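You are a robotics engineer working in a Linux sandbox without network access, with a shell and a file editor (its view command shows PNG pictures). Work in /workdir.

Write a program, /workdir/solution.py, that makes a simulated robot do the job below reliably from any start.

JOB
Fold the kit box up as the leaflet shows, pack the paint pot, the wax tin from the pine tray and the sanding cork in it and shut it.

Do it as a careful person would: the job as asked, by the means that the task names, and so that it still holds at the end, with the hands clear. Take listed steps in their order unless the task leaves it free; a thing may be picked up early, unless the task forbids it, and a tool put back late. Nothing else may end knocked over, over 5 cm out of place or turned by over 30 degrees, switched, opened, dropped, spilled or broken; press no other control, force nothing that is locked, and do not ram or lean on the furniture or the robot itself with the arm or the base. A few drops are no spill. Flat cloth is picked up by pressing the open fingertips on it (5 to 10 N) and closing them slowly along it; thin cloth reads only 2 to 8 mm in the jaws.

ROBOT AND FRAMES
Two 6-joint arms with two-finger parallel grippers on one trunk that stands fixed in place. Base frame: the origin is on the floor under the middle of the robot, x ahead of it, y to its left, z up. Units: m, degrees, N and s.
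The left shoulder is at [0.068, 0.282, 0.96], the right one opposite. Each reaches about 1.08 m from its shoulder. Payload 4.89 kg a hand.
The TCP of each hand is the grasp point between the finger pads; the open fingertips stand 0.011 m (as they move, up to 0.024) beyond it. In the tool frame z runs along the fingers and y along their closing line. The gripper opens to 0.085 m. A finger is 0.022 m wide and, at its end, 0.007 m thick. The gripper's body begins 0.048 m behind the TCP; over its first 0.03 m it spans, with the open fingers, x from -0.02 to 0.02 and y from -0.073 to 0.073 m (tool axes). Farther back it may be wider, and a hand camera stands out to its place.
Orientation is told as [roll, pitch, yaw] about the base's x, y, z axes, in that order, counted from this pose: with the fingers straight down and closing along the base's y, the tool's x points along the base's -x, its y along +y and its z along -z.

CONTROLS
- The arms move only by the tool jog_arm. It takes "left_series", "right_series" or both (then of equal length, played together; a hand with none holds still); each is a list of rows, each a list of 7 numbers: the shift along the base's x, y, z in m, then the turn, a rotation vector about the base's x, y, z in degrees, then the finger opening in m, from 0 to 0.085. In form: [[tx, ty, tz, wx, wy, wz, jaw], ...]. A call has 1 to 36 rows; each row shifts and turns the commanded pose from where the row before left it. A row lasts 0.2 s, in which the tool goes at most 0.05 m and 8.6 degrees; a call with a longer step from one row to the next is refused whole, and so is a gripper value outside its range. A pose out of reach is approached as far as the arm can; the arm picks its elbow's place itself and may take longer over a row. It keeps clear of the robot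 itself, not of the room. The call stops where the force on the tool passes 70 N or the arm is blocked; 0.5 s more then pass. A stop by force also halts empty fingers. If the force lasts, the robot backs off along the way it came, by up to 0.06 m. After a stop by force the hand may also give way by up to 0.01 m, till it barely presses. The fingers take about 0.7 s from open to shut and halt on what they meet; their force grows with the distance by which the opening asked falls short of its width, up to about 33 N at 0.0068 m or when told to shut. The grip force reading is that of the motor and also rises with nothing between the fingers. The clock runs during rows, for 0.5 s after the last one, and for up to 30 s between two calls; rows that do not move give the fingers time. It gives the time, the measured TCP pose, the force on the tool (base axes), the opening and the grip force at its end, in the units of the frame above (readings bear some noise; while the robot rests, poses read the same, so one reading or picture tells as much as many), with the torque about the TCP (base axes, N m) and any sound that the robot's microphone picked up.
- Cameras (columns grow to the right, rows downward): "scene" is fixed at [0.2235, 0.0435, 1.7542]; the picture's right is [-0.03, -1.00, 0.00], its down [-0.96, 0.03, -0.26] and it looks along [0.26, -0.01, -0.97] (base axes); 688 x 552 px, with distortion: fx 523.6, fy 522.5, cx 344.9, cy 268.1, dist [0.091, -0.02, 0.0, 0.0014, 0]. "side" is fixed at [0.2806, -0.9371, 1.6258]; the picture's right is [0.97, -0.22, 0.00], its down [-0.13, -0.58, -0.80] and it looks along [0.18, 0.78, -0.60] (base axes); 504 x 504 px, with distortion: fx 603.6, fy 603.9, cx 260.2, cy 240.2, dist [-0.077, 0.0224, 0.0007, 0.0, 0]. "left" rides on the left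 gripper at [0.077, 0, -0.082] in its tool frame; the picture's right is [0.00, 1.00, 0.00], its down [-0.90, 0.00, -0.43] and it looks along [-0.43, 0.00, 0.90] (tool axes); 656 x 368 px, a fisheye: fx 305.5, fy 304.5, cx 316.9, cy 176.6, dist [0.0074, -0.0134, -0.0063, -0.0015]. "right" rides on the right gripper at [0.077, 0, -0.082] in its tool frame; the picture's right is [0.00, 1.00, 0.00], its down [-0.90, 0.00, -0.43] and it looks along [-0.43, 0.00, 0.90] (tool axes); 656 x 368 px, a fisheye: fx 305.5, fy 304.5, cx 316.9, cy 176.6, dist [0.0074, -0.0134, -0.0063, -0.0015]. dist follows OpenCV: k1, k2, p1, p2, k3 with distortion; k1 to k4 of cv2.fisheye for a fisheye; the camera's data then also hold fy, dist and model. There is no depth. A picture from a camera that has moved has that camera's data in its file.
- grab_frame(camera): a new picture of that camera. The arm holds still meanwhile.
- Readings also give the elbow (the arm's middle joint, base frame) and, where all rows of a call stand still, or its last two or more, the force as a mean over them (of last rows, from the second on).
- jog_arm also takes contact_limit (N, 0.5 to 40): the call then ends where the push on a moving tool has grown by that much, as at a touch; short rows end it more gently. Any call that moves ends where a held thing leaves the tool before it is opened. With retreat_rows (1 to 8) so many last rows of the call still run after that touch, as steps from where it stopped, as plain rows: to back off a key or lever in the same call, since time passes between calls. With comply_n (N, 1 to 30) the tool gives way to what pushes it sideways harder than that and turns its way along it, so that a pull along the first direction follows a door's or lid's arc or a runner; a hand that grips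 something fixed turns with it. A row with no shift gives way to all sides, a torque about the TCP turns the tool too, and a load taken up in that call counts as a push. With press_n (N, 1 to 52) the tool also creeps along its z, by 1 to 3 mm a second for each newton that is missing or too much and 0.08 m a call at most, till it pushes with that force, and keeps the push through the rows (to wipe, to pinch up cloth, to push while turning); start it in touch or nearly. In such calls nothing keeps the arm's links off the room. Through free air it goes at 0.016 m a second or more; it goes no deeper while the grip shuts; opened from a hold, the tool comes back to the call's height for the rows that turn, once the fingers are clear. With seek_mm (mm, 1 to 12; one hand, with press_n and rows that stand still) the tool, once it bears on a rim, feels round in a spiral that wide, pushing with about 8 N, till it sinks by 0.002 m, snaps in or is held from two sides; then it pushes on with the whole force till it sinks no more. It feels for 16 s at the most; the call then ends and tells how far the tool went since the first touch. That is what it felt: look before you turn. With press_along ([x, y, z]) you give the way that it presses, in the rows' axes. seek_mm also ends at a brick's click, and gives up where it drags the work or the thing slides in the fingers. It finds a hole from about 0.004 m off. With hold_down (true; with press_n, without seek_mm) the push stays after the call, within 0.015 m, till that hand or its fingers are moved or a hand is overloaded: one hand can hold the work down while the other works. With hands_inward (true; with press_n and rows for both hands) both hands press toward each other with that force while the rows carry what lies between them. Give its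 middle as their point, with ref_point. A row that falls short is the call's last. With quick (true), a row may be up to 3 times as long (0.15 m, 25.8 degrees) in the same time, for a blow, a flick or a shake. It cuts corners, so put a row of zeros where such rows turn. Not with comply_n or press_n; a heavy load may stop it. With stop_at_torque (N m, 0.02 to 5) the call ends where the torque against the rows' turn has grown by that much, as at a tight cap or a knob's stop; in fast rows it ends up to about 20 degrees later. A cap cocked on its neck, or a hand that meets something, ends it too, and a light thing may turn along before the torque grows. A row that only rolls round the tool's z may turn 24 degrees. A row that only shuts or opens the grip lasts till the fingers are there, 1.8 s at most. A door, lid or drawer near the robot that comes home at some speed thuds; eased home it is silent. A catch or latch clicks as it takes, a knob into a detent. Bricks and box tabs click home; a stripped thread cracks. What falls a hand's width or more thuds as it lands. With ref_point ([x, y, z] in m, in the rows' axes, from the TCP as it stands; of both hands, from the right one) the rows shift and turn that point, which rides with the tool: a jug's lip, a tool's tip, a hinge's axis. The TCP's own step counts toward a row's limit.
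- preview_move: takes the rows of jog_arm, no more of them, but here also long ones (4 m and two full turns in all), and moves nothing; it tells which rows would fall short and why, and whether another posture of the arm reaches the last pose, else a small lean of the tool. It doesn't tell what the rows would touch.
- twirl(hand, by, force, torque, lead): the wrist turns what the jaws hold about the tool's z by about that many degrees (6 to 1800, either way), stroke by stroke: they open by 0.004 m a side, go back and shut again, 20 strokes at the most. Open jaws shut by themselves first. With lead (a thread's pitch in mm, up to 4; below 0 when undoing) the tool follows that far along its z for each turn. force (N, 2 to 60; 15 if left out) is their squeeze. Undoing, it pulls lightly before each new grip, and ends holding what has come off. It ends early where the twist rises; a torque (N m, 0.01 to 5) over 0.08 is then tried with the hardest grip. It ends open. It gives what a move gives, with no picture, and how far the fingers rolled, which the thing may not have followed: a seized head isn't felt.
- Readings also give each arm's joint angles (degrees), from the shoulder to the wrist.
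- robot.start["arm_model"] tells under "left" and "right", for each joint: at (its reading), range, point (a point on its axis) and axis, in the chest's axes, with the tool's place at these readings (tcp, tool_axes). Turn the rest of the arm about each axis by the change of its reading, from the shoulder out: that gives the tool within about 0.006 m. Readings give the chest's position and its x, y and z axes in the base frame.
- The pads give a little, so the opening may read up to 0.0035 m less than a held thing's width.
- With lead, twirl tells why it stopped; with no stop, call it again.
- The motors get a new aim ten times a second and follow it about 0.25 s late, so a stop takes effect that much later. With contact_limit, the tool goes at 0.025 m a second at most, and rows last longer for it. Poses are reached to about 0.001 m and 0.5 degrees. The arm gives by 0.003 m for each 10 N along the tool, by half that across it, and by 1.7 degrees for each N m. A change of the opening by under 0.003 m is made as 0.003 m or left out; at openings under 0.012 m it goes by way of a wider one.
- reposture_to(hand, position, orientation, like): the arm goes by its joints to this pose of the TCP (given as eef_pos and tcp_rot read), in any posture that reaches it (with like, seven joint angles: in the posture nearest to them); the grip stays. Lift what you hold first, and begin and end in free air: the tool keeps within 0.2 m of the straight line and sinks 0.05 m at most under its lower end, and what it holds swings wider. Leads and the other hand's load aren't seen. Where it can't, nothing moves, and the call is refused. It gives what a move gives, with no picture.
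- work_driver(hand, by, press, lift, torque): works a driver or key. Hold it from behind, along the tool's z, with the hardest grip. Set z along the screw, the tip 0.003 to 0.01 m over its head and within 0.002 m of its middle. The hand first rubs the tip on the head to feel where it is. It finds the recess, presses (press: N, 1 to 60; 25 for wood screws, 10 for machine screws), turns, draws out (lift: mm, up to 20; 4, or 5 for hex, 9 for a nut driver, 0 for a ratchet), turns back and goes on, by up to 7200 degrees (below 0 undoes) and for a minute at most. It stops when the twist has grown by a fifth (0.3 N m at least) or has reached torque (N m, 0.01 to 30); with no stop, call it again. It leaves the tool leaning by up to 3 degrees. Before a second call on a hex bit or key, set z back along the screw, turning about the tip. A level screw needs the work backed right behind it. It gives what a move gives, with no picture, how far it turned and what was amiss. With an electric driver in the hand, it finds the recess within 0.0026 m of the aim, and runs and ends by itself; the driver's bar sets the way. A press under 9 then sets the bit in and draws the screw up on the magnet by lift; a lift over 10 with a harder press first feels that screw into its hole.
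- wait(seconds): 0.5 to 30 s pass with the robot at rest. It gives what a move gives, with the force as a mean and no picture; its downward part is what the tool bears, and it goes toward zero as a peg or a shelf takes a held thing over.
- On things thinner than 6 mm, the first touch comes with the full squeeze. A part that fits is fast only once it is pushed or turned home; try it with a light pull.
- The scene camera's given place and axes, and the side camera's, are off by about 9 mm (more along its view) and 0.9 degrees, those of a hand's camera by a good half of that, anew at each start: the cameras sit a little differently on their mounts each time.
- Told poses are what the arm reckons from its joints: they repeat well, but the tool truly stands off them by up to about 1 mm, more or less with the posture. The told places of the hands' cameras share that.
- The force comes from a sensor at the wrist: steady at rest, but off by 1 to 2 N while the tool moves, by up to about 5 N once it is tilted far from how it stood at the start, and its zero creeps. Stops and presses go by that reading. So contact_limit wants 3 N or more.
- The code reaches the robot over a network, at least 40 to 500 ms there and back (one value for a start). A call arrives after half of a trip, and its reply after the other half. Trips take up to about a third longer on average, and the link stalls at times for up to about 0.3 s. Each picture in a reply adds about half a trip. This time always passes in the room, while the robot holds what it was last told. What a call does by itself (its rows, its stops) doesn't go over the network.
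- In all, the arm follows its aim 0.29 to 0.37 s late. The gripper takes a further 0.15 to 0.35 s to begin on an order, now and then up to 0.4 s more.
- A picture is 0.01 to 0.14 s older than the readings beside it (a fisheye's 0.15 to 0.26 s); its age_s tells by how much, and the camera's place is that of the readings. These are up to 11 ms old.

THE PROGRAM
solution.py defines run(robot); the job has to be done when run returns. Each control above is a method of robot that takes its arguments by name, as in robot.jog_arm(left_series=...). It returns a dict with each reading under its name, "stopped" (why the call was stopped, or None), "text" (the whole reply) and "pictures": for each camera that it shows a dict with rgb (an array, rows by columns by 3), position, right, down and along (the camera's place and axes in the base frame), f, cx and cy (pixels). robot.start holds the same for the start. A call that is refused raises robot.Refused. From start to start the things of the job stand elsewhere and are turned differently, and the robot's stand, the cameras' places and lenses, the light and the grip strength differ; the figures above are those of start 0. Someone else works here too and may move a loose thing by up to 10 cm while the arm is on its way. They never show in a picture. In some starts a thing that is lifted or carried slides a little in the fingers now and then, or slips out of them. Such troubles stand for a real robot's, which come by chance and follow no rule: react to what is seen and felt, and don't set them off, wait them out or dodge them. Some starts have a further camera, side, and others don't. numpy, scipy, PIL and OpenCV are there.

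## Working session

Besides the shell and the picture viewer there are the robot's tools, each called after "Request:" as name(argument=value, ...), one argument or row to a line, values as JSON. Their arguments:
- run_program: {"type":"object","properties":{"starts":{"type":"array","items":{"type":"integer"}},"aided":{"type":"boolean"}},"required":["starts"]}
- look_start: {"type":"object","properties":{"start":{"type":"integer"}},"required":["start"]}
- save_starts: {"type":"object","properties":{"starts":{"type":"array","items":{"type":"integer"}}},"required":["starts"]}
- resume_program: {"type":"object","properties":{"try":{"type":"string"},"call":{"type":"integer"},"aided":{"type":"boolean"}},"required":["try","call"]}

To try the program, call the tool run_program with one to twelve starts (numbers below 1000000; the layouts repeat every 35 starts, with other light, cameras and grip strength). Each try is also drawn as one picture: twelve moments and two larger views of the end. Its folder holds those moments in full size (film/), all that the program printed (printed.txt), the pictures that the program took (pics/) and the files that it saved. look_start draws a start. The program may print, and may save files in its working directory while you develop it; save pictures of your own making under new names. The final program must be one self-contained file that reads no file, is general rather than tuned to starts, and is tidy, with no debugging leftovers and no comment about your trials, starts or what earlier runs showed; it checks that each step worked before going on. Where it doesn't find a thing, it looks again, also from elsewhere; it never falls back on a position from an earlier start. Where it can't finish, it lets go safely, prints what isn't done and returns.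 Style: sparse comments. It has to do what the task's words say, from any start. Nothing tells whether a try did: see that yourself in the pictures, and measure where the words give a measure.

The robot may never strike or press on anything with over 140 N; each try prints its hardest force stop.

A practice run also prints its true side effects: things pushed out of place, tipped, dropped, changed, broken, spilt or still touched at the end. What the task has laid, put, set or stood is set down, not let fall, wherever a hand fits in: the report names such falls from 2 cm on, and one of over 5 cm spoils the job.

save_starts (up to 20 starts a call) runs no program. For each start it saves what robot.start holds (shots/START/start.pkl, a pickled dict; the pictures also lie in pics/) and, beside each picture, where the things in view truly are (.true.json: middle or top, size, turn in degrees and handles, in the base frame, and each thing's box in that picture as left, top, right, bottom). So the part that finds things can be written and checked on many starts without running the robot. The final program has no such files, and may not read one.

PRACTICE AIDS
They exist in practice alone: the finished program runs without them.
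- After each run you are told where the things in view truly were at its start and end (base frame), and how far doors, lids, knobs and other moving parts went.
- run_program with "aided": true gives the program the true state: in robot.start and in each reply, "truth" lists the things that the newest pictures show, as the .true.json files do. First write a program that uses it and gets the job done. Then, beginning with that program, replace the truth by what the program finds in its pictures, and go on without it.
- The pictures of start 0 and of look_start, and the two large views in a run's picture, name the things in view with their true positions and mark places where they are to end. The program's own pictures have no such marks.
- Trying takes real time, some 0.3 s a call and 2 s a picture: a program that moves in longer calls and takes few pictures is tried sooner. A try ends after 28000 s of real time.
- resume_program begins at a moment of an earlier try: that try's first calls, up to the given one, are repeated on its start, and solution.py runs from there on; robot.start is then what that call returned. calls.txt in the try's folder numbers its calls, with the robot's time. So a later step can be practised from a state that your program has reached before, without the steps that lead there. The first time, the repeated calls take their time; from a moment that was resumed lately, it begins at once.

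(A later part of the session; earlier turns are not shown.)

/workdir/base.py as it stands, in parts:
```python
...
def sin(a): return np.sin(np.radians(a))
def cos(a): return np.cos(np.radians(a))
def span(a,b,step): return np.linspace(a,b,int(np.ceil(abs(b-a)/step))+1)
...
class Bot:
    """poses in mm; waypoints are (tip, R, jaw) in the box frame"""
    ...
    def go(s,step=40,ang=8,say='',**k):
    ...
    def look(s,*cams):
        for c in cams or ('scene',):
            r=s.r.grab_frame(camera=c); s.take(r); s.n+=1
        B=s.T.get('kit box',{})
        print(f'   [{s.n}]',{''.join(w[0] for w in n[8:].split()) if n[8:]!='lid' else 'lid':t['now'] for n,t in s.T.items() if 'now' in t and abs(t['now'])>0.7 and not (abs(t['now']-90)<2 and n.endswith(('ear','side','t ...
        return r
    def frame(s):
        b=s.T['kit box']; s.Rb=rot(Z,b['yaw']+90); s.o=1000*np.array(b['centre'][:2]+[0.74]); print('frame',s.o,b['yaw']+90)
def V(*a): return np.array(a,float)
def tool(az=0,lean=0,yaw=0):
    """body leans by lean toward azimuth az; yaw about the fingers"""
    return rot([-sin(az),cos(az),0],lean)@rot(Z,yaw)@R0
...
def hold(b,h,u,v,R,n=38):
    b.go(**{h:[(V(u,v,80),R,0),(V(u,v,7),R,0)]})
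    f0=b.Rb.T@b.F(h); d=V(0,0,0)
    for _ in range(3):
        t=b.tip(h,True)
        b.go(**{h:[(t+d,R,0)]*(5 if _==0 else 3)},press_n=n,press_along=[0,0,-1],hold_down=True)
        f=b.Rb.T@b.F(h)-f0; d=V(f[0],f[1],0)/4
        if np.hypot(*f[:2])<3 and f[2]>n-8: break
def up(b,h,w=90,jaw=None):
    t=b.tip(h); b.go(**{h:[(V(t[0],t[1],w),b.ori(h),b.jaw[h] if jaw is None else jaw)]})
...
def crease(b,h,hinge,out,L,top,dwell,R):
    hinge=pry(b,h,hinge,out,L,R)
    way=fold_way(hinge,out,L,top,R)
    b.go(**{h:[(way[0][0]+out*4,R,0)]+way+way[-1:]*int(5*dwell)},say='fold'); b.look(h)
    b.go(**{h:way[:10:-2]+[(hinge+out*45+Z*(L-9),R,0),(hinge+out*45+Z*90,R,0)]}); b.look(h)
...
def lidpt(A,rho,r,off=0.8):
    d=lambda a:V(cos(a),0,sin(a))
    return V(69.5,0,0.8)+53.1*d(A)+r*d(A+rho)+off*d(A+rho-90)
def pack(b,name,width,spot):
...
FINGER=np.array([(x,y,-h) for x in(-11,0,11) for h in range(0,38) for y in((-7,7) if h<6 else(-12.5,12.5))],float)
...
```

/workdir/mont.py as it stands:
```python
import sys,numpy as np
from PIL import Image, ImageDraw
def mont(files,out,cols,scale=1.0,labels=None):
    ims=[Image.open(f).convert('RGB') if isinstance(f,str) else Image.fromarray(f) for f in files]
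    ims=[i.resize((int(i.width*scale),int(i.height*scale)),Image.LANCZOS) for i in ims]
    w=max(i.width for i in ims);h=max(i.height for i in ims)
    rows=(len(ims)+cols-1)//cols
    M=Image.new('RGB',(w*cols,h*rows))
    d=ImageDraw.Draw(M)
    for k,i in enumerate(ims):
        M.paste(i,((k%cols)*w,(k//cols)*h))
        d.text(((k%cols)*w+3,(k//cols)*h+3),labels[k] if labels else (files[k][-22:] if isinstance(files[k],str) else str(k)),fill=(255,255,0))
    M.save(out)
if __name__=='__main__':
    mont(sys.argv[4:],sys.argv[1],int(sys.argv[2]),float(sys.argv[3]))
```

```bash
cd /workdir && for r in 012 015 016 017 018 020 021; do echo "=== $r"; ls -d runs/${r}_*; sed -n '/^def run/,$p' runs/${r}_start29/solution.py; done; cat lib.py tru.py
```

```text
=== 012
runs/012_start29
def run(robot):
    b=Bot(robot); b.frame()
    H={-1:'right',1:'left'}
    def holder(s):
        g=H[-s]; R=tool(-90*s,18,90*s)
        b.go(**{H[s]:[(V(0,s*150,110),tool(yaw=-90*s),0)],g:[(V(0,-s*40,110),R,0)]})
        hold(b,g,0,-s*25,R)
    for s in(1,-1):
        holder(s)
        crease(b,H[s],V(0,s*83.5,0),V(0,s,0),53,145,7,tool(yaw=-90*s))
        if s>0: up(b,H[-s],110)
    for s in(-1,1):
        if s>0: holder(s)
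        for e in(-1,1):
            ear(b,H[s],s,e); b.look(H[s])
        up(b,H[-s],110); up(b,H[s],110)
    R=tool(90,15,-155)
    b.go(left=[(V(35,100,120),tool(yaw=-80),0),(V(35,25,110),R,0)],right=[(V(-150,-60,120),tool(),0)])
    hold(b,'left',35,20,R)
    front(b,'right')
    up(b,'left',120)
    b.go(left=[(V(100,150,200),tool(yaw=-80),0)],right=[(V(100,-300,200),tool(),0)])
    b.look('scene','side')
=== 015
runs/015_start29
def run(robot):
    b=Bot(robot); b.o=V(446,186,740); h='right'; du=8.69; v=-30*Y
    def grip(inner,lean,jaw,c):
        R=tool(180,lean,90); y=rot(-Y,lean)@X
        return (inner-y*(jaw/2+c)+v+X*du,R,jaw)
    def both(rho,r):
        p=chain(89,rho,r); lean=np.interp(rho,[100,150],[10,0])
        return grip(p,lean,max(0,(p[0]+71)/cos(lean)),0)
    b.go(**{h:[both(rho,36) for rho in (140,150,160,168)]},step=5)
    p,R,j=both(176,33)
    p=V(-66.8+du,-30,22)
    b.go(**{h:[(p,R,8)]*4},step=5,say='roll4'); b.look(h)
    up(b,'left',90)
    RL=tool(90,20,-90)
    t=V(-66.8+du,40,53)
    b.go(left=[(V(20,50,100),tool(90,20,-120),0),(t+Z*30,RL,0),(t+Z*12,RL,0)],say='over'); b.look('left')
    for d in (0,3,6,9,12):
        r=b.go(left=[(t-Z*d,RL,0)],step=2,say='down'); b.look(h)
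        if b.F('left')[2]>45: break
    b.go(left=[(t+Z*30,RL,0)]); b.look(h)
    b.go(**{h:[(p,R,30)]*3}); b.look(h)
    b.go(**{h:[(p+Z*80,R,30)]}); b.look(h)
    b.go(left=[(V(100,150,200),tool(yaw=-80),0)],right=[(V(-30,-120,120),tool(yaw=90),85)])
    b.look('scene','side','right')
=== 016
runs/016_start29
def run(robot):
    b=Bot(robot); b.o=V(446,186,740); h='right'; du=8.69
    R=tool(yaw=90); p=V(-66.8+du,-30,22); RL=tool(90,20,-90)
    t=V(-66.8+du,40,53)
    for j in (5,0):
        b.go(**{h:[(p,R,j)]*4},step=5,say='pinch'); b.look(h)
    b.go(left=[(t-Z*5,RL,0)],step=2,say='down'); b.look(h)
    b.go(**{h:[(p-Z*10,R,0)]*4},step=2,say='lower'); b.look(h)
    p=p-Z*10
    b.go(**{h:[(p,R,15)]*3}); b.look(h)
    b.go(left=[(t+Z*30,RL,0)]); b.look(h)
    b.go(**{h:[(p+Z*80,R,15)]}); b.look(h)
    b.go(left=[(V(100,150,200),tool(yaw=-80),0)],right=[(V(-30,-120,120),tool(yaw=90),85)])
    b.look('scene','side','right')
=== 017
runs/017_start29
def run(robot):
    b=Bot(robot); b.frame(); print(list(robot.start))
    R=tool(yaw=90); p=V(-67.1,0,20)
    b.go(right=[(p+70*Z,R,30),(p,R,30),(p,R,3)],left=[(V(100,200,150),tool(yaw=-60),0)])
    b.go(right=[(p,R,3)]*3+[(p-70*X,R,3)],step=15)
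    p=p-70*X
    b.go(right=[(p,R,30)]*3+[(p+80*Z,R,30)]); b.look('right'); b.frame()
    b.go(right=[(V(150,-150,130),tool(),0)],left=[(V(150,100,130),tool(yaw=-90),0)])
    hold(b,'left',165,40,tool(90,18,-90))
    crease(b,'right',V(254.7,-15,0),X,45.3,163,7,tool())
    b.go(right=[(V(205,-150,110),tool(yaw=90),0)])
    up(b,'left',60)
    hold(b,'left',195,35,tool(90,15,-90))
    crease(b,'right',V(205,-80,0),-Y,46,152,7,tool(yaw=90))
    up(b,'left',110)
    b.go(left=[(V(205,150,110),tool(yaw=-90),0)],right=[(V(195,-45,110),tool(-90,15,90),0)])
    hold(b,'right',195,-35,tool(-90,15,90))
    crease(b,'left',V(205,80,0),Y,46,152,7,tool(yaw=-90))
    up(b,'right',110)
    b.go(left=[(V(200,150,150),tool(),0)],right=[(V(0,-120,150),tool(yaw=90),30)])
    b.look('scene','side','left','right')
=== 018
runs/018_start29
def run(robot):
    b=Bot(robot); b.frame()
    b.go(right=[(V(150,-150,130),tool(),0)],left=[(V(150,100,130),tool(yaw=-90),0)])
    hold(b,'left',150,32,tool(90,20,-90))
    crease(b,'right',V(254.7,-10,0),X,45.3,163,7,tool())
    b.go(right=[(V(205,-150,110),tool(yaw=90),0)])
    up(b,'left',60)
    hold(b,'left',195,35,tool(90,15,-90))
    crease(b,'right',V(205,-80,0),-Y,46,152,7,tool(yaw=90))
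    up(b,'left',110)
    b.go(left=[(V(205,150,110),tool(yaw=-90),0)],right=[(V(195,-45,110),tool(-90,15,90),0)])
    hold(b,'right',195,-35,tool(-90,15,90))
    crease(b,'left',V(205,80,0),Y,46,152,7,tool(yaw=-90))
    up(b,'right',110)
    b.go(left=[(V(200,150,150),tool(),0)],right=[(V(0,-120,150),tool(yaw=90),30)])
    b.look('scene','side','left','right')
=== 020
runs/020_start29
def run(robot):
    b=Bot(robot); b.look('scene','side'); b.frame(); h='left'; R=tool(); v=0*Y
    b.go(right=[(V(10,-30,120),tool(-90,15,90),0)],left=[(V(270,0,130),R,0)])
    hold(b,'right',10,-10,tool(-90,15,90))
    pry(b,h,V(122.6,0,0),X,132.9,R,top=50)
    up(b,'right',90)
    b.go(left=[(V(270,170,170),R,0)])
    for a in(('paint pot',46,(-27,32)),('wax tin',52,(35,29)),('sanding cork',45,(0,-32))): pack(b,*a)
    b.frame()
    RB=tool()
    b.go(right=[(V(-70,0,100),RB,70),(V(-70,0,62),RB,70)],left=[(V(280,0,170),R,0)])
    b.go(right=[(V(-70,0,62),RB,70)]*4,press_n=15,press_along=[0,0,-1],hold_down=True,say='top')
    def at(A,rho): return ((lidpt(A,rho,132.9)-18*Z+X if A+rho<90 else lidpt(A,rho,114))+11*X+v,R,0)
    way=[at(0,10),at(0,17)]+[at(A,np.interp(A,[0,16,40,62,84],[24,32,38,45,57])) for A in span(0,72,4)]
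    b.go(left=[(way[0][0]+5*X,R,0)]+way[:6],say='up1'); b.look('left')
    for i in (6,11,16):
        b.go(left=way[i:i+5],say='up2'); b.look('left')
    b.go(right=[(V(-70,0,70),RB,70),(V(-90,0,70),RB,70),(V(-90,0,25),tool(180,10),70),(V(-83,0,25),tool(180,10),70)],step=10,say='back'); b.look('left')
    for A,ab in((78,130),(84,141),(84,152),(84,158),(85,163),(87,169),(89,175),(90,180),(90,182)):
        b.go(left=[at(A,ab-A)],step=5,say='shut'); b.look('left')
    robot.wait(seconds=3)
    t=b.tip(h)
    b.go(left=[(t+Z*25,R,0)],step=3); b.look('left')
    b.go(left=[(V(50,200,170),R,0)],right=[(V(-100,0,30),tool(180,10),70),(V(-100,-150,150),tool(yaw=90),0)])
    b.look('side','scene'); robot.wait(seconds=10); b.look('side')
=== 021
runs/021_start29
def run(robot):
    b=Bot(robot); b.frame(); RB=tool()
    p,R,j=rod(0,10,64,-80,33); p[2]=11*sin(33)+1
    b.go(left=[(V(100,170,170),RB,70),(V(-70,0,110),RB,70),(V(-70,0,62),RB,70)],right=[(V(50,-150,150),tool(-90,10,50),0),(p+V(0,-25,80),R,0),(p+V(0,-25,0),R,0)])
    b.go(left=[(V(-70,0,62),RB,70)]*4,press_n=15,press_along=[0,0,-1],hold_down=True,say='top')
    b.go(right=[(p+V(0,-5,0),R,0)],step=5,say='in'); b.look('right')
    def at(ab):
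        A=np.interp(ab,[14,35,75,108,124,160,170,180],[0,10,40,70,84,85,87,90])
        return rod(A,ab-A,np.interp(ab,[14,90],[64,58]),np.interp(ab,[14,40,90,130,160],[-84,-79,-76,-68,-62]),np.interp(ab,[14,60,130,160],[33,38,38,15]))
    for a,c in((14,40),(40,70),(70,100),(100,124)):
        b.go(right=[at(x) for x in span(a,c,5)[1:]],say='up'); b.look('right')
    b.go(left=[(V(-70,0,70),RB,70),(V(-92,0,70),RB,70),(V(-92,0,25),RB,70),(V(-82.5,0,25),RB,70)],step=10); b.look('left')
    for a,c in((124,140),(140,152),(152,160),(160,168),(168,175),(175,180),(180,183)):
        b.go(right=[at(x) for x in span(a,c,4)[1:]],step=5,say='shut'); b.look('right')
    robot.wait(seconds=3)
    t=b.tip('right')
    b.go(right=[(t+Z*25,b.ori('right'),0)],step=3); b.look('right')
    b.go(right=[(V(0,-200,170),tool(yaw=90),0)],left=[(V(-100,0,30),RB,70),(V(-100,0,150),RB,70),(V(50,200,200),RB,70)])
    b.look('side','scene'); robot.wait(seconds=10); b.look('side')
import numpy as np, cv2, time
from scipy.spatial.transform import Rotation as Rot
R0=np.diag([-1.,1,-1])
def rpy2R(rpy): return Rot.from_euler('xyz',rpy,degrees=True).as_matrix()@R0
def R2rpy(R): return Rot.from_matrix(R@R0.T).as_euler('xyz',degrees=True)
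def project(cam,P):
    P=np.asarray(P,float); d=P-cam['position']
    x,y,z=d@cam['right'],d@cam['down'],d@cam['along']
    k=cam['dist']
    if cam['model']=='fisheye':
        r=np.hypot(x,y); th=np.arctan2(r,z); t2=th*th
        s=th*(1+t2*(k[0]+t2*(k[1]+t2*(k[2]+t2*k[3]))))/np.maximum(r,1e-9)
        u,v=x*s,y*s
    else:
        x,y=x/z,y/z; r2=x*x+y*y; s=1+r2*(k[0]+r2*(k[1]+r2*k[4]))
        u=x*s+2*k[2]*x*y+k[3]*(r2+2*x*x); v=y*s+k[2]*(r2+2*y*y)+2*k[3]*x*y
    return np.stack([cam['cx']+cam['f']*u,cam['cy']+cam['fy']*v],-1)
def plane_view(cam,o,ex,ey,w,h,res):
    j,i=np.meshgrid(np.arange(w),np.arange(h))
    P=np.asarray(o)+j[...,None]*res*np.asarray(ex)+i[...,None]*res*np.asarray(ey)
    uv=project(cam,P).astype(np.float32)
    return cv2.remap(cam['rgb'],uv[...,0],uv[...,1],cv2.INTER_CUBIC)
import json,glob,pickle,numpy as np
def truth(i):
    T={}
    for f in glob.glob(f'shots/{i}/pics/*.true.json'):
        for t in json.load(open(f))['things']: T[t['name']]=t
    return T
def start(i): return pickle.load(open(f'shots/{i}/start.pkl','rb'))
```

```bash
cd /workdir && ls runs/021_start29 runs/021_start29/pics | head -80; cat runs/021_start29/printed.txt | cut -c1-260; cat shots/29/pics/*scene*.true.json | head -c 5000
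```

```text
runs/021_start29:
calls.txt
film
film.png
pics
printed.txt
solution.py

runs/021_start29/pics:
300_right.json
300_right.png
304_right.json
304_right.png
306_right.json
306_right.png
308_right.json
308_right.png
310_right.json
310_right.png
312_right.json
312_right.png
315_left.json
315_left.png
317_right.json
317_right.png
320_right.json
320_right.png
322_right.json
322_right.png
324_right.json
324_right.png
326_right.json
326_right.png
328_right.json
328_right.png
330_right.json
330_right.png
333_right.json
333_right.png
335_side.json
335_side.png
336_scene.json
336_scene.png
338_side.json
338_side.png
frame [381. 189. 740.] 0.0
[2] 490.7 top l tip [-69.4  -0.   54.3] err [ 0.5  0.  -7.7] F [-2.4  0.5 15.5] jaw 71.6  
[3] 493.4 in r tip [188.8 -84.8   6.7] err [-0.8  0.2 -0.3] F [-0.9 -2.1  0.3] jaw 0.0  
   [4] {'llw': 90.2, 'rlw': 90.0, 'lid': 17.2, 'lf': 98.5} [0. 0. 1.] -90.0 0
[5] 495.7 up r tip [183.8 -78.1  34.5] err [-0.5  0.9 -0.1] F [-1.1 -2.2 -0.5] jaw 0.0  
   [6] {'bw': 8.4, 'llw': 90.2, 'rlw': 90.0, 'lid': 30.4, 'lf': 98.5} [0. 1. 1.] -90.0 0
[7] 498.1 up r tip [150.9 -77.2  81. ] err [-0.7 -0.  -0.5] F [-0.1 -2.8 -1. ] jaw 0.0  
   [8] {'bw': 31.5, 'llw': 90.2, 'rlw': 90.0, 'lid': 38.6, 'lf': 98.5} [0. 1. 1.] -90.0 0
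[9] 500.4 up r tip [ 95.5 -73.5 106.8] err [-0.5  0.5 -0.6] F [ 0.1 -0.2  0.7] jaw 0.0  
   [10] {'bw': 58.8, 'llw': 90.2, 'rlw': 90.0, 'lid': 44.0, 'lf': 98.5} [0. 1. 1.] -90.0 0
[11] 502.6 up r tip [ 50.7 -68.6 106.8] err [-0.6  0.6 -0.8] F [-0.7 -0.2  0.4] jaw 0.0  
   [12] {'bw': 82.9, 'llw': 90.2, 'rlw': 90.0, 'lid': 42.3, 'lf': 98.5} [0. 1. 1.] -90.0 0
[13] 504.0  l tip [-70.7   0.1  66.1] err [11.9  0.2 41.1] F [ 0.   0.1 -0.6] jaw 70.3 stopped in row 3 (left hand): the held thing left the tool; the comman 
   [15] {'bw': 85.0, 'llw': 90.2, 'rlw': 90.0, 'lid': 38.1, 'lf': 104.1} [0. 1. 1.] -90.0 0
[16] 508.9 shut r tip [ 36.2 -65.5  98.2] err [-0.3  0.4 -0.1] F [ 0.6 -1.2  1.8] jaw 0.0  
   [17] {'bw': 90.5, 'llw': 90.2, 'rlw': 90.0, 'lid': 43.6, 'lf': 122.7} [0. 2. 1.] -91.0 0
[18] 510.6 shut r tip [ 28.6 -63.7  91.3] err [ 1.6 -0.2  3.6] F [ 5.5 -3.1  8. ] jaw 0.0  
   [19] {'bw': 90.5, 'llw': 90.2, 'rlw': 90.0, 'lid': 50.3, 'lf': 130.6} [5. 7. 3.] -96.0 2
[20] 512.5 shut r tip [ 25.2 -62.3  85.4] err [ 3.3 -0.5  6.3] F [ 7.6 -5.4 15.2] jaw 0.0  
   [21] {'bw': 90.5, 'llw': 90.2, 'rlw': 90.0, 'lid': 56.5, 'lf': 126.8} [18. 15.  9.] -105.0 5
[22] 514.0 shut r tip [ 23.5 -62.4  83.1] err [ 6.  -0.6 12.2] F [11.6 -6.9 26.3] jaw 0.0  
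   [23] {'bw': 90.5, 'llw': 90.2, 'rlw': 90.0, 'lid': 59.4, 'lf': 125.9} [21. 16. 11.] -107.0 7
[24] 515.7 shut r tip [ 12.9 -62.   62.3] err [-0.7 -0.1 -0.9] F [-0.4 -0.7  1.1] jaw 0.0  
   [25] {'bw': 90.4, 'llw': 90.2, 'rlw': 90.0, 'lid': 84.5, 'lf': 98.3} [26.  8.  1.] -112.0 0
[26] 517.3 shut r tip [ 11.3 -61.5  57.6] err [-0.3  0.4 -0. ] F [-0.4 -0.2  1.5] jaw 0.0  
   [27] {'bw': 90.5, 'llw': 90.2, 'rlw': 90.0, 'lid': 89.8, 'lf': 98.0} [26.  8.  1.] -112.0 0
[28] 518.6 shut r tip [ 11.3 -61.4  55. ] err [-0.2  0.4  0.1] F [-0.5 -0.1  1.8] jaw 0.0  
   [29] {'bw': 90.4, 'llw': 90.2, 'rlw': 90.0, 'lid': 92.5, 'lf': 97.9} [26.  8.  1.] -112.0 0
   [31] {'bw': 86.3, 'llw': 90.1, 'rlw': 90.0, 'lid': 73.8, 'lf': 97.9} [26.  8.  1.] -112.0 0
   [34] {'bw': 83.3, 'llw': 90.1, 'rlw': 90.0, 'lid': 57.5, 'lf': 97.9} [26.  8.  1.] -112.0 0
   [35] {'bw': 83.3, 'llw': 90.1, 'rlw': 90.0, 'lid': 57.5, 'lf': 97.9} [26.  8.  1.] -112.0 0
{"time_s": 0.0, "things": [{"name": "kit box", "centre": [0.446, 0.186, 0.741], "size": [0.167, 0.139, 0.002], "yaw": -90.0, "tilt": 0, "foot_top_z": [0.74, 0.742], "box": [186, 310, 303, 431]}, {"name": "paint pot", "centre": [0.308, -0.203, 0.756], "size": [0.046, 0.046, 0.025], "yaw": -24.0, "tilt": 0, "foot_top_z": [0.744, 0.769], "box": [417, 237, 443, 263]}, {"name": "kit box inside", "top": [0.447, 0.186, 0.742], "size": [0.141, 0.106], "yaw": -90.0}, {"name": "wax tin", "centre": [0.339, -0.134, 0.754], "size": [0.052, 0.052, 0.02], "yaw": -24.0, "tilt": 0, "foot_top_z": [0.744, 0.764], "box": [382, 255, 409, 283]}, {"name": "sanding cork", "centre": [0.371, -0.063, 0.754], "size": [0.07, 0.045, 0.02], "yaw": -24.0, "tilt": 0, "foot_top_z": [0.744, 0.764], "box": [340, 266, 377, 310]}, {"name": "kit box left lid wing", "centre": [0.638, 0.286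, 0.741], "handles": [[0.651, 0.304, 0.741]], "moves": "turns", "axis": [1.0, 0.0, 0.0], "pivot": [0.635, 0.266, 0.741], "now": 0.0, "shut_open": [90.0, 0.0], "box": [105, 321, 164, 367]}, {"name": "kit box lid", "centre": [0.635, 0.186, 0.741], "moves": "turns", "axis": [0.0, -1.0, 0.0], "pivot": [0.569, 0.186, 0.741], "now": 0.0, "shut_open": [90.0, 0.0], "box": [112, 253, 222, 363]}, {"name": "kit box left back ear", "centre": [0.542, 0.296, 0.741], "handles": [[0.563, 0.285, 0.741]], "moves": "turns", "axis": [0.0, -1.0, 0.0], "pivot": [0.513, 0.296, 0.741], "now": 0.0, "shut_open": [90.0, 0.0], "box": [149, 364, 187, 406]}, {"name": "kit box back wall", "centre": [0.542, 0.186, 0.741], "moves": "turns", "axis": [0.0, -1.0, 0.0], "pivot": [0.516, 0.186, 0.741], "now": -0.0, "shut_open": [90.0, 0.0], "box": [165, 293, 245, 382]}, {"name": "kit box lid flap", "centre": [0.723, 0.186, 0.741], "handles": [[0.739, 0.186, 0.741]], "moves": "turns", "axis": [0.0, -1.0, 0.0], "pivot": [0.701, 0.186, 0.741], "now": 0.0, "shut_open": [90.0, 0.0], "box": [102, 246, 168, 317]}, {"name": "kit box right lid wing", "centre": [0.638, 0.085, 0.741], "handles": [[0.651, 0.068, 0.741]], "moves": "turns", "axis": [-1.0, 0.0, 0.0], "pivot": [0.635, 0.106, 0.741], "now": 0.0, "shut_open": [90.0, 0.0], "box": [172, 242, 224, 293]}, {"name": "kit box right back ear", "centre": [0.541, 0.076, 0.741], "handles": [[0.563, 0.08, 0.741]], "moves": "turns", "axis": [0.0, -1.0, 0.0], "pivot": [0.513, 0.075, 0.741], "now": 0.0, "shut_open": [90.0, 0.0], "box": [224, 276, 263, 310]}, {"name": "kit box left side", "centre": [0.446, 0.296, 0.741], "moves": "turns", "axis": [1.0, 0.0, 0.0], "pivot": [0.446, 0.269, 0.741], "now": -0.0, "shut_open": [90.0, 0.0], "box": [167, 382, 244, 455]}, {"name": "pine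 tray", "centre": [0.34, -0.132, 0.746], "size": [0.1, 0.24, 0.012], "yaw": -24.0, "tilt": 0, "foot_top_z": [0.74, 0.752], "box": [327, 220, 461, 322]}, {"name": "yellow t-shirt", "centre": [0.889, 0.306, 0.775], "corners": [[0.774, 0.336, 0.743], [0.94, 0.22, 0.799], [0.986, 0.304, 0.771], [0.871, 0.429, 0.745]], "top_z": 0.843, "own_corners": [[0.913, 0.246, 0.741], [0.866, 0.297, 0.741], [0.9, 0.412, 0.741], [0.928, 0.33, 0.741]], "lies_open": 0.17, "neck": [0.91, 0.322, 0.817], "box": [-17, 212, 65, 288]}, {"name": "kit box right side", "centre": [0.446, 0.076, 0.741], "moves": "turns", "axis": [-1.0, 0.0, 0.0], "pivot": [0.446, 0.102, 0.741], "now": -0.0, "shut_open": [90.0, 0.0], "box": [246, 289, 320, 355]}]}
```

View /workdir/runs/021_start29/film.png

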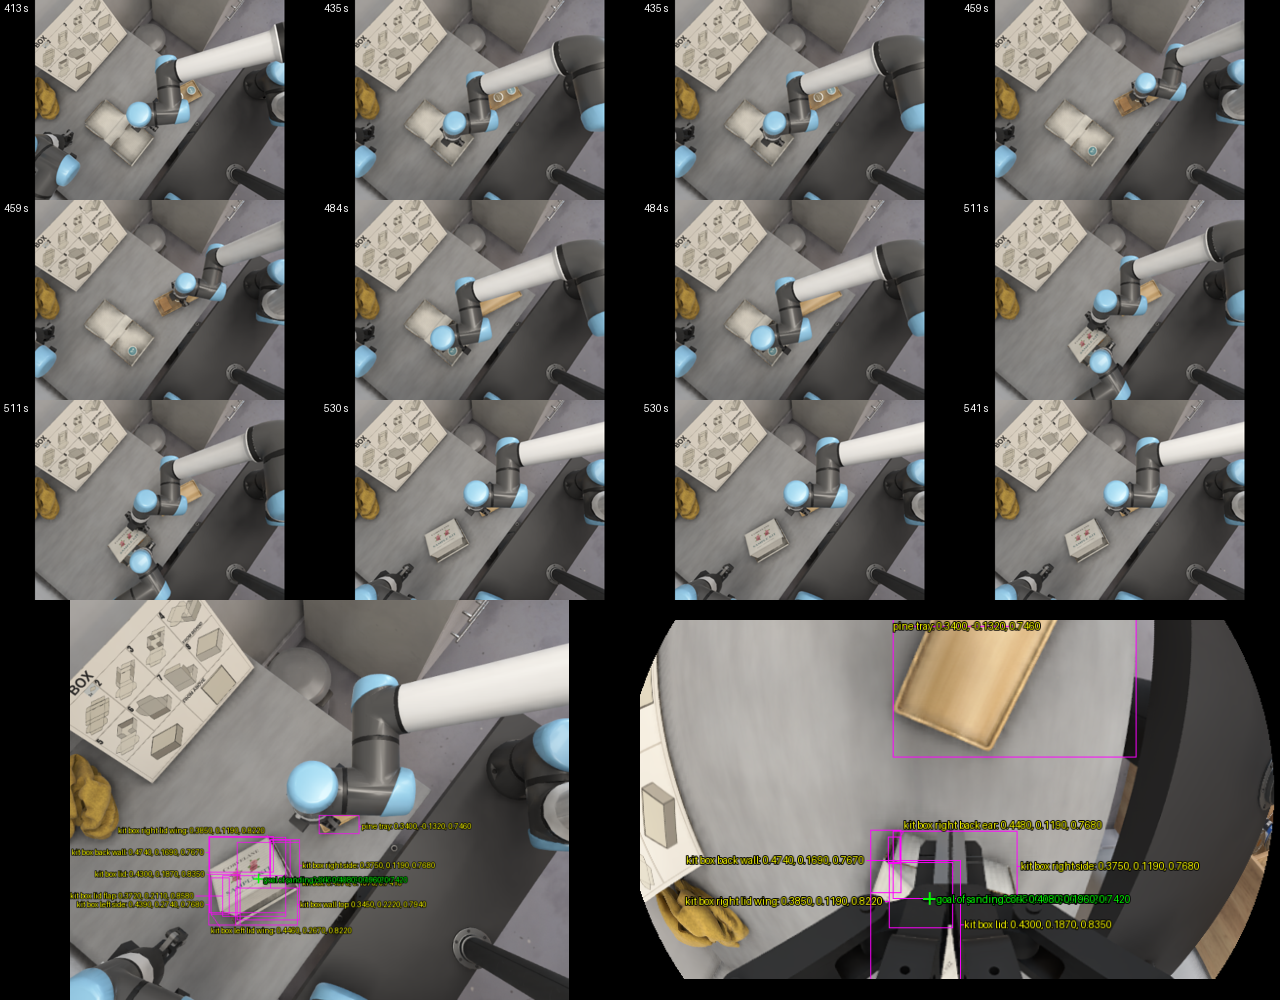

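```bash
cd /workdir && ls runs/003*/pics | head -40; ls *.png | head -50
```

```text
000_left.json
000_left.png
000_right.json
000_right.png
000_scene.json
000_scene.png
000_side.json
000_side.png
004_left.json
004_left.png
007_left.json
007_left.png
009_left.json
009_left.png
012_left.json
012_left.png
014_left.json
014_left.png
016_left.json
016_left.png
019_left.json
019_left.png
021_left.json
021_left.png
023_left.json
023_left.png
026_left.json
026_left.png
028_left.json
028_left.png
030_left.json
030_left.png
031_side.json
031_side.png
033_scene.json
033_scene.png
a.png
b.png
m0.png
m1.png
m2.png
```

```bash
cd /workdir && grep -E "grip|over|down" runs/020_start29/printed.txt | cut -c1-200 | head -20; cat >> base.py <<'EOF'
def brace(b,n=20):
    R=tool(180,20)
    b.go(left=[(V(-80,0,120),R,70),(V(-67,0,66),R,70)])
    b.go(left=[(V(-67,0,66),R,70)]*5,press_n=n,press_along=[0,0,-1],hold_down=True,say='brace')
def flap_tip(A,ab,phi,r=45.3):
    d=lambda a:V(cos(a),0,sin(a))
    return lidpt(A,ab-A,132.1,0)+r*d(ab+phi)
def rod2(ab,r=None):
    A=np.interp(ab,[14,35,75,108,124,140],[0,10,40,70,84,89])
    I=lambda *y:np.interp(ab,[14,40,60,90,110,130,150],y)
    R=tool(I(-90,-90,-90,-90,-60,0,0),I(33,35,38,38,38,35,24),90)
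    v=I(-84,-79,-78,-76,-55,0,0); r=r or I(64,62,60,58,58,60,62)
    n=V(sin(ab),0,-cos(ab))
    pts=FINGER@R.T; pts=pts[pts[:,1]+v>-80.5]
    p=lidpt(A,ab-A,r)-n*(pts@n).min()+v*Y
    p[2]=max(p[2],11*sin(33)+1)
    return p,R,0
EOF
cat > e.py <<'EOF'
def run(robot):
    b=Bot(robot); b.frame()
    b.go(right=[(V(150,-150,130),tool(),0)],left=[(V(150,100,130),tool(yaw=-90),0)])
    hold(b,'left',150,32,tool(90,20,-90))
    crease(b,'right',V(254.7,-10,0),X,45.3,98,0.4,tool())
    b.go(right=[(V(205,-150,110),tool(yaw=90),0)])
    up(b,'left',60)
    hold(b,'left',195,35,tool(90,15,-90))
    crease(b,'right',V(205,-80,0),-Y,46,148,6,tool(yaw=90))
    up(b,'left',110)
    b.go(left=[(V(205,150,110),tool(yaw=-90),0)],right=[(V(195,-45,110),tool(-90,15,90),0)])
    hold(b,'right',195,-35,tool(-90,15,90))
    crease(b,'left',V(205,80,0),Y,46,148,6,tool(yaw=-90))
    up(b,'right',110)
    R=tool()
    b.go(left=[(V(100,150,150),tool(yaw=-45),70),(V(-70,30,130),tool(180,20),70)],right=[(V(250,-60,130),tool(yaw=45),0),(V(312,-10,110),R,0)])
    b.look('scene','left','right'); b.frame()
    brace(b)
    def at(ab,phi):
        p=flap_tip(0,ab,phi)-16*Z if ab+phi<90 else flap_tip(0,ab,phi,29)
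        return p+V(12,-10,0),R,0
    way=[at(0,phi) for phi in (35,45,55,65,72)]+[at(ab,72) for ab in span(0,52,6)[1:]]
    b.go(right=[(way[0][0]+X*5,R,0)]+way[:5],say='flap'); b.look('right')
    b.go(right=way[5:],say='lift'); b.look('right')
    t=way[-1][0]
    b.go(right=[(t+V(25,0,15),R,0),(t+V(60,0,40),R,0)]); b.look('right')
    p,R,j=rod2(14); p[2]=11*sin(33)+1
    b.go(right=[(V(200,-150,150),tool(-90,10,50),0),(p+V(0,-25,80),R,0),(p+V(0,-25,0),R,0)])
    b.go(right=[(p+V(0,-5,0),R,0)],step=5,say='in'); b.look('right')
    for a,c in((14,60),(60,100)):
        b.go(right=[rod2(x) for x in span(a,c,5)[1:]],say='up'); b.look('right')
    R=tool(-60,38,90); n=V(1,0,0)
    def low(A,rho,r):
        n=V(sin(A+rho),0,-cos(A+rho)); pts=FINGER@R.T
        return lidpt(A,rho,r)-n*(pts@n).min()-55*Y,R,0
    b.go(right=[low(66,36,40),low(75,28,20),low(85,22,8),low(90,20,8)]+[low(90,20,8)]*25,step=8,say='wall'); b.look('right')
    p=low(90,20,8)[0]
    b.go(right=[(p+V(20,-15,0),R,0),(p+V(35,-50,0),R,0),(p+V(35,-70,60),R,0)],step=8); b.look('right')
    b.go(left=[(V(-80,0,120),tool(180,20),70),(V(-40,200,170),tool(),70)],right=[(V(0,-200,160),tool(),0)])
    b.look('scene','side'); b.frame()
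    for a in(('paint pot',46,(-27,32)),('wax tin',52,(35,29)),('sanding cork',45,(0,-32))): pack(b,*a)
    b.look('scene','side')
EOF
cat base.py e.py > solution.py
```

```text
[19] 441.6 grip r tip [ -73.  -393.9   14.7] err [ 0.1 -0.8  0.7] F [-0.2  0.1  0.5] jaw 46.0  
[20] 446.7 over r tip [-26.5  31.1  18.3] err [ 0.6 -0.9  0.3] F [-0.2  0.4 -0.3] jaw 46.0  
[21] 448.5 down r tip [-26.7  31.5  12.4] err [ 0.4 -0.5  6.4] F [ 0.1 -0.4  0.8] jaw 46.0 stopped in row 6 (right hand): the force on the tool changed by as muc 
[28] 458.6 grip r tip [ -42.  -324.7   14.3] err [ 0.1 -0.8  0.3] F [-0.2 -0.2  0.2] jaw 52.0  
[29] 463.2 over r tip [34.6 29.8 18.6] err [-0.5  0.7  0.6] F [-0.3 -0.2 -0.3] jaw 52.0  
[30] 465.1 down r tip [34.3 29.4 12.2] err [-0.8  0.3  6.2] F [-0.1  0.   0. ] jaw 52.0 stopped in row 6 (right hand): the force on the tool changed by as muc 
[37] 475.0 grip r tip [  -9.  -253.3   14. ] err [ 1.  -0.3  0. ] F [ 0.1  0.3 -0.1] jaw 44.9  
[38] 478.7 over r tip [  0.2 -32.3  18.2] err [ 0.2 -0.2  0.2] F [ 0.1  0.3 -0.2] jaw 44.9  
[39] 480.5 down r tip [  0.9 -32.6  11. ] err [ 0.9 -0.5  5. ] F [-0.1  0.1  0.7] jaw 44.9 stopped in row 6 (right hand): the force on the tool changed by as muc 
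```

Request:
resume_program(
  try="017_start29",
  call=150,
  aided=true,
)

```text
start 29: the program ran to its end; ended at 491 s after 109 calls; force stops 0; side effects: none; picture: runs/023_start29/film.png
truly, at the start (base frame, m): kit box middle [0.446, 0.186, 0.741], turned -90.0 degrees; paint pot middle [0.308, -0.203, 0.756], turned -24.0 degrees; kit box inside top [0.447, 0.186, 0.742], turned -90.0 degrees; wax tin middle [0.339, -0.134, 0.754], turned -24.0 degrees; sanding cork middle [0.371, -0.063, 0.754], turned -24.0 degrees; kit box left lid wing middle [0.638, 0.286, 0.741], turned to 0.0 degrees (shut 90.0, open 0.0); kit box lid middle [0.635, 0.186, 0.741], turned to 0.0 degrees (shut 90.0, open 0.0); kit box left back ear middle [0.542, 0.296, 0.741], turned to 0.0 degrees (shut 90.0, open 0.0); kit box back wall middle [0.542, 0.186, 0.741], turned to -0.0 degrees (shut 90.0, open 0.0); kit box lid flap middle [0.723, 0.186, 0.741], turned to 0.0 degrees (shut 90.0, open 0.0); kit box right lid wing middle [0.638, 0.085, 0.741], turned to 0.0 degrees (shut 90.0, open 0.0); kit box right back ear middle [0.541, 0.076, 0.741], turned to 0.0 degrees (shut 90.0, open 0.0); kit box left side middle [0.446, 0.296, 0.741], turned to -0.0 degrees (shut 90.0, open 0.0); pine tray middle [0.34, -0.132, 0.746], turned -24.0 degrees; yellow t-shirt middle [0.889, 0.306, 0.775], its own corners (two of the hem, then the upper outer ends) [[0.913, 0.246, 0.741], [0.866, 0.297, 0.741], [0.9, 0.412, 0.741], [0.928, 0.33, 0.741]], the middle of its top edge [0.91, 0.322, 0.817], 17% lying open; kit box right side middle [0.446, 0.076, 0.741], turned to -0.0 degrees (shut 90.0, open 0.0)
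truly, at the end (base frame, m): kit box middle [0.383, 0.194, 0.741], turned -88.0 degrees; paint pot middle [0.355, 0.225, 0.754], turned -88.0 degrees; kit box inside top [0.384, 0.194, 0.742], turned -88.0 degrees; wax tin middle [0.418, 0.224, 0.752], turned -88.0 degrees; sanding cork middle [0.383, 0.162, 0.752], turned 2.0 degrees; kit box wall top middle [0.316, 0.191, 0.794], turned to 88.5 degrees (shut 90.0, open 0.0); kit box right side middle [0.387, 0.11, 0.768], turned to 89.3 degrees (shut 90.0, open 0.0); kit box right back ear middle [0.453, 0.141, 0.768], turned to 89.8 degrees (shut 90.0, open 0.0); kit box front wall middle [0.313, 0.191, 0.768], turned to 89.5 degrees (shut 90.0, open 0.0); kit box left back ear middle [0.448, 0.252, 0.768], turned to 89.6 degrees (shut 90.0, open 0.0); kit box left side middle [0.38, 0.278, 0.768], turned to 89.3 degrees (shut 90.0, open 0.0); kit box back wall middle [0.479, 0.198, 0.741], turned to -0.0 degrees (shut 90.0, open 0.0); kit box right lid wing middle [0.575, 0.121, 0.771], turned to 87.8 degrees (shut 90.0, open 0.0); kit box lid middle [0.571, 0.201, 0.75], turned to 7.8 degrees (shut 90.0, open 0.0); kit box left lid wing middle [0.569, 0.282, 0.771], turned to 87.1 degrees (shut 90.0, open 0.0); kit box lid flap middle [0.649, 0.205, 0.778], turned to 49.3 degrees (shut 90.0, open 0.0)
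truly, parts that move: kit box left lid wing turns from 90 (shut) to 0 (open) degrees: 0 at the start, 0 to 147.5 on the way, 87.1 at the end; kit box lid turns from 90 (shut) to 0 (open) degrees: 0 at the start, 0 to 35.4 on the way, 7.8 at the end; kit box left back ear turns from 90 (shut) to 0 (open) degrees: 0 at the start, 0 to 89.7 on the way, 89.6 at the end; kit box back wall turns from 90 (shut) to 0 (open) degrees: -0 at the start, -0.3 to 11.1 on the way, -0 at the end; kit box lid flap turns from 90 (shut) to 0 (open) degrees: 0 at the start, 0 to 95.3 on the way, 49.3 at the end; kit box right lid wing turns from 90 (shut) to 0 (open) degrees: 0 at the start, 0 to 148.8 on the way, 87.8 at the end; kit box right back ear turns from 90 (shut) to 0 (open) degrees: 0 at the start, 0 to 89.9 on the way, 89.8 at the end; kit box left side turns from 90 (shut) to 0 (open) degrees: -0 at the start, -0 to 89.3 on the way, 89.3 at the end
} [1. 4. 1.] -88.0 0
[77] 436.1  l tip [-69.6  -0.3  65.5] err [ -35.1 -200.3 -105.4] F [-0.2  0.1 -0.7] jaw 70.3 stopped in row 4 (left hand): the held thing left the tool; the comman 
[77] 436.1  r tip [  83.7 -144.   133.3] err [ 87.4  44.6 -29.9] F [-1.3 -0.5  0.1] jaw 0.0 stopped in row 4 (left hand): the held thing left the tool; the comman 
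   [80] {'llw': 87.1, 'lid': 7.6, 'lf': 49.3, 'rlw': 87.8} [1. 4. 1.] -88.0 0
frame [383. 194. 740.] 2.0
paint pot [0.046, 0.046, 0.025] [ -88.8 -394.1   16. ] -24.0
   [82] {'llw': 87.1, 'lid': 7.6, 'lf': 49.3, 'rlw': 87.8} [0. 0. 1.] -88.0 0
[84] 447.2 grip r tip [ -89.2 -394.    14.3] err [-0.5  0.2  0.3] F [-0.4  0.3  0.2] jaw 45.6  
[85] 452.3 over r tip [-27.8  31.7  17.8] err [-0.7 -0.3 -0.2] F [-0.6  0.3 -0.3] jaw 45.6  
[86] 454.3 down r tip [-27.3  31.8  10.6] err [-0.3 -0.2  4.6] F [0.  0.1 0.7] jaw 45.6 stopped in row 6 (right hand): the force on the tool changed by as muc 
[87] 456.2 open r tip [-27.5  31.9  10.9] err [-0.2  0.1  0.3] F [-0.3  0.1  0.1] jaw 52.0  
   [89] {'llw': 87.1, 'lid': 7.8, 'lf': 49.3, 'rlw': 87.8} [0. 0. 1.] -88.0 0
wax tin [0.052, 0.052, 0.02] [ -55.4 -326.3   14. ] -24.0
   [91] {'llw': 87.1, 'lid': 7.8, 'lf': 49.3, 'rlw': 87.8} [0. 0. 1.] -88.0 0
[93] 465.0 grip r tip [ -55.3 -326.6   14.5] err [ 0.1 -0.3  0.5] F [-0.5  0.1 -0.3] jaw 52.0  
[94] 469.7 over r tip [35.5 29.3 18.1] err [0.4 0.4 0.1] F [-0.4  0.3 -0.4] jaw 52.0  
[95] 471.6 down r tip [35.1 29.  12.4] err [0.  0.1 6.4] F [0.  0.  0.5] jaw 52.0 stopped in row 6 (right hand): the force on the tool changed by as muc 
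[96] 473.4 open r tip [35.1 29.3 12.5] err [0.1 0.2 0.1] F [-0.6  0.1  0. ] jaw 58.3  
   [98] {'llw': 87.1, 'lid': 7.8, 'lf': 49.3, 'rlw': 87.8} [0. 0. 1.] -88.0 0
sanding cork [0.07, 0.045, 0.02] [ -21.  -256.4   14. ] -24.0
   [100] {'llw': 87.1, 'lid': 7.8, 'lf': 49.3, 'rlw': 87.8} [0. 0. 1.] -88.0 0
[102] 481.4 grip r tip [ -20.5 -256.4   13.6] err [ 0.4 -0.  -0.4] F [-0.8  0.   0.8] jaw 44.9  
[103] 485.0 over r tip [ -0.8 -32.   17.9] err [-0.7  0.  -0.1] F [-0.4  0.1  0. ] jaw 44.9  
[104] 486.9 down r tip [ -0.9 -31.9  11.7] err [-0.8  0.1  5.7] F [-0.5 -0.1  1.2] jaw 44.9 stopped in row 6 (right hand): the force on the tool changed by as muc 
[105] 488.7 open r tip [ -0.7 -31.9  11.7] err [ 0.1 -0.  -0.1] F [-0.6  0.4  0. ] jaw 50.8  
   [107] {'llw': 87.1, 'lid': 7.8, 'lf': 49.3, 'rlw': 87.8} [0. 0. 1.] -88.0 0
   [109] {'llw': 87.1, 'lid': 7.8, 'lf': 49.3, 'rlw': 87.8} [0. 0. 1.] -88.0 0
```

```bash
cd /workdir && cut -c1-220 runs/023_start29/printed.txt | head -60; ls runs/023_start29/pics | grep png
```

```text
frame [383. 189. 740.] 0.0
  edge [310.7 -10.8   0.2] [12.9  0.5  0.2] 5.602038420578992
[10] 309.8 pry r tip [280.7 -10.8  43.7] err [ 2.9 -0.8  5.7] F [ 4.3 -0.8  8.9] jaw 0.0  
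   [12] {'lf': 33.6} [-1.  1.  1.] -90.0 0
[13] 316.6 fold r tip [262.8 -10.5  32.6] err [ 1.1 -0.4 -0.3] F [ 1.3 -0.3  0.4] jaw 0.0  
   [14] {'lf': 95.3} [-1.  1.  1.] -90.0 0
   [16] {'lf': 48.8} [-1.  1.  1.] -90.0 0
  edge [ 205.1 -136.5   -0.1] [  0.3 -14.2   4.3] 4.255610339376119
[28] 340.5 pry r tip [ 205.  -103.4   39.5] err [ 0.  -0.  -0.1] F [-1.1 -1.7  0.9] jaw 0.0  
   [30] {'lf': 48.8, 'rlw': 36.1} [-1.  1.  1.] -90.0 0
[32] 354.0 fold r tip [205.1 -62.3  18.9] err [ 0.1  0.5 -0.1] F [-0.1 -0.5  1.9] jaw 0.0  
   [33] {'lf': 48.8, 'rlw': 148.8} [-1.  1.  1.] -90.0 0
   [35] {'lf': 48.8, 'rlw': 87.8} [-1.  1.  1.] -90.0 0
  edge [205.2 137.3   0. ] [-1.7 13.5  1.4] 4.747781641145281
[45] 376.4 pry l tip [205.5 105.   42.3] err [0.5 1.  3.1] F [-1.1  3.8  5.7] jaw 0.0  
   [47] {'llw': 35.1, 'lf': 48.8, 'rlw': 87.8} [-1.  1.  1.] -90.0 0
[49] 390.1 fold l tip [205.3  63.3  19.4] err [ 0.3 -0.4  0.4] F [0.2 1.1 1.4] jaw 0.0  
   [50] {'llw': 147.5, 'lf': 48.8, 'rlw': 87.8} [-1.  1.  1.] -90.0 0
   [52] {'llw': 87.1, 'lf': 48.8, 'rlw': 87.8} [-1.  1.  1.] -90.0 0
[53] 394.6  r tip [192.3 -38.2 102. ] err [-2.7 -2.4 -7.9] F [-0.7  0.3 -0.5] jaw 0.0  
   [57] {'llw': 87.1, 'lf': 48.8, 'rlw': 87.8} [-1.  1.  1.] -90.0 0
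frame [382. 190. 740.] 0.0
[59] 402.2 brace l tip [-66.1  -0.3  55.1] err [  0.7  -0.3 -11. ] F [-0.9  0.2 18.9] jaw 72.0  
[60] 404.7 flap r tip [281.4 -11.   28. ] err [ 0.7 -1.1  0.1] F [ 0.7  0.6 -0.7] jaw 0.0  
   [61] {'llw': 87.1, 'lf': 70.8, 'rlw': 87.8} [0. 0. 1.] -90.0 0
[62] 407.7 lift r tip [200.5 -11.2 128.7] err [ 0.8 -1.2 -0.2] F [0.8 0.1 0.4] jaw 0.0  
   [63] {'llw': 87.1, 'bw': 11.1, 'lid': 35.4, 'lf': 91.4, 'rlw': 87.8} [0. 0. 1.] -90.0 0
   [65] {'llw': 87.1, 'lid': 7.9, 'lf': 50.0, 'rlw': 87.8} [0. 0. 1.] -90.0 0
[67] 416.1 in r tip [189.8 -89.6   6.4] err [ 0.8 -0.6 -0.6] F [ 0.  -3.2  0.1] jaw 0.0  
   [68] {'llw': 87.1, 'lid': 7.8, 'lf': 50.0, 'rlw': 87.8} [0. 1. 1.] -90.0 0
[69] 419.2 up r tip [165.  -77.6  66.9] err [-0.2  0.4 -0.4] F [-0.8  0.1  0. ] jaw 0.0  
   [70] {'llw': 87.1, 'lid': 7.5, 'lf': 49.3, 'rlw': 87.8} [1. 4. 1.] -88.0 0
[71] 421.9 up r tip [ 96.  -65.1 106.9] err [-0.1  0.3 -0.5] F [-1.4 -0.2  0.1] jaw 0.0  
   [72] {'llw': 87.1, 'lid': 7.5, 'lf': 49.3, 'rlw': 87.8} [1. 4. 1.] -88.0 0
[73] 429.9 wall r tip [ 76.4 -55.   64.7] err [ 0.1 -0.  -0.2] F [-1.9  0.   0.2] jaw 0.0  
   [74] {'llw': 87.1, 'lid': 7.5, 'lf': 49.3, 'rlw': 87.8} [1. 4. 1.] -88.0 0
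   [76] {'llw': 87.1, 'lid': 7.5, 'lf': 49.3, 'rlw': 87.8} [1. 4. 1.] -88.0 0
[77] 436.1  l tip [-69.6  -0.3  65.5] err [ -35.1 -200.3 -105.4] F [-0.2  0.1 -0.7] jaw 70.3 stopped in row 4 (left hand): the held thing left the tool; the comman 
[77] 436.1  r tip [  83.7 -144.   133.3] err [ 87.4  44.6 -29.9] F [-1.3 -0.5  0.1] jaw 0.0 stopped in row 4 (left hand): the held thing left the tool; the comman 
   [80] {'llw': 87.1, 'lid': 7.6, 'lf': 49.3, 'rlw': 87.8} [1. 4. 1.] -88.0 0
frame [383. 194. 740.] 2.0
paint pot [0.046, 0.046, 0.025] [ -88.8 -394.1   16. ] -24.0
   [82] {'llw': 87.1, 'lid': 7.6, 'lf': 49.3, 'rlw': 87.8} [0. 0. 1.] -88.0 0
[84] 447.2 grip r tip [ -89.2 -394.    14.3] err [-0.5  0.2  0.3] F [-0.4  0.3  0.2] jaw 45.6  
[85] 452.3 over r tip [-27.8  31.7  17.8] err [-0.7 -0.3 -0.2] F [-0.6  0.3 -0.3] jaw 45.6  
[86] 454.3 down r tip [-27.3  31.8  10.6] err [-0.3 -0.2  4.6] F [0.  0.1 0.7] jaw 45.6 stopped in row 6 (right hand): the force on the tool changed by as muc 
[87] 456.2 open r tip [-27.5  31.9  10.9] err [-0.2  0.1  0.3] F [-0.3  0.1  0.1] jaw 52.0  
   [89] {'llw': 87.1, 'lid': 7.8, 'lf': 49.3, 'rlw': 87.8} [0. 0. 1.] -88.0 0
wax tin [0.052, 0.052, 0.02] [ -55.4 -326.3   14. ] -24.0
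   [91] {'llw': 87.1, 'lid': 7.8, 'lf': 49.3, 'rlw': 87.8} [0. 0. 1.] -88.0 0
[93] 465.0 grip r tip [ -55.3 -326.6   14.5] err [ 0.1 -0.3  0.5] F [-0.5  0.1 -0.3] jaw 52.0  
[94] 469.7 over r tip [35.5 29.3 18.1] err [0.4 0.4 0.1] F [-0.4  0.3 -0.4] jaw 52.0  
[95] 471.6 down r tip [35.1 29.  12.4] err [0.  0.1 6.4] F [0.  0.  0.5] jaw 52.0 stopped in row 6 (right hand): the force on the tool changed by as muc 
[96] 473.4 open r tip [35.1 29.3 12.5] err [0.1 0.2 0.1] F [-0.6  0.1  0. ] jaw 58.3  
   [98] {'llw': 87.1, 'lid': 7.8, 'lf': 49.3, 'rlw': 87.8} [0. 0. 1.] -88.0 0
sanding cork [0.07, 0.045, 0.02] [ -21.  -256.4   14. ] -24.0
   [100] {'llw': 87.1, 'lid': 7.8, 'lf': 49.3, 'rlw': 87.8} [0. 0. 1.] -88.0 0
[102] 481.4 grip r tip [ -20.5 -256.4   13.6] err [ 0.4 -0.  -0.4] F [-0.8  0.   0.8] jaw 44.9  
[103] 485.0 over r tip [ -0.8 -32.   17.9] err [-0.7  0.  -0.1] F [-0.4  0.1  0. ] jaw 44.9  
[104] 486.9 down r tip [ -0.9 -31.9  11.7] err [-0.8  0.1  5.7] F [-0.5 -0.1  1.2] jaw 44.9 stopped in row 6 (right hand): the force on the tool changed by as muc 
185_right.png
199_right.png
201_right.png
203_right.png
218_right.png
222_right.png
224_right.png
237_left.png
241_left.png
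243_left.png
246_scene.png
247_left.png
248_right.png
252_right.png
254_right.png
256_right.png
259_right.png
261_right.png
264_right.png
266_right.png
268_right.png
271_scene.png
272_side.png
274_right.png
281_right.png
283_right.png
291_right.png
293_right.png
301_right.png
302_scene.png
303_side.png
```

```bash
cd /workdir && sed -n '200,230p' runs/023_start29/calls.txt | cut -c1-120; tail -3 runs/023_start29/calls.txt | cut -c1-120; python3 mont.py m0.png 3 0.7 runs/023_start29/pics/{246_scene,247_left,248_right,252_right,254_right,259_right}.png
```

```text
200 390.4 s grab_frame
201 392.9 s jog_arm
202 393.1 s grab_frame
203 394.6 s jog_arm
204 398.1 s jog_arm
205 398.3 s grab_frame
206 398.6 s grab_frame
207 398.9 s grab_frame
208 400.4 s jog_arm
209 402.2 s jog_arm
210 404.7 s jog_arm
211 404.9 s grab_frame
212 407.7 s jog_arm
213 407.9 s grab_frame
214 410.3 s jog_arm
215 410.5 s grab_frame
216 414.4 s jog_arm
217 416.1 s jog_arm
218 416.3 s grab_frame
219 419.2 s jog_arm
220 419.4 s grab_frame
221 421.9 s jog_arm
222 422.1 s grab_frame
223 429.9 s jog_arm
224 430.1 s grab_frame
225 434.4 s jog_arm
226 434.6 s grab_frame
227 436.1 s jog_arm
228 440.1 s jog_arm
229 440.3 s grab_frame
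230 440.7 s grab_frame
257 490.6 s grab_frame
258 490.9 s grab_frame
259 491.2 s grab_frame
```

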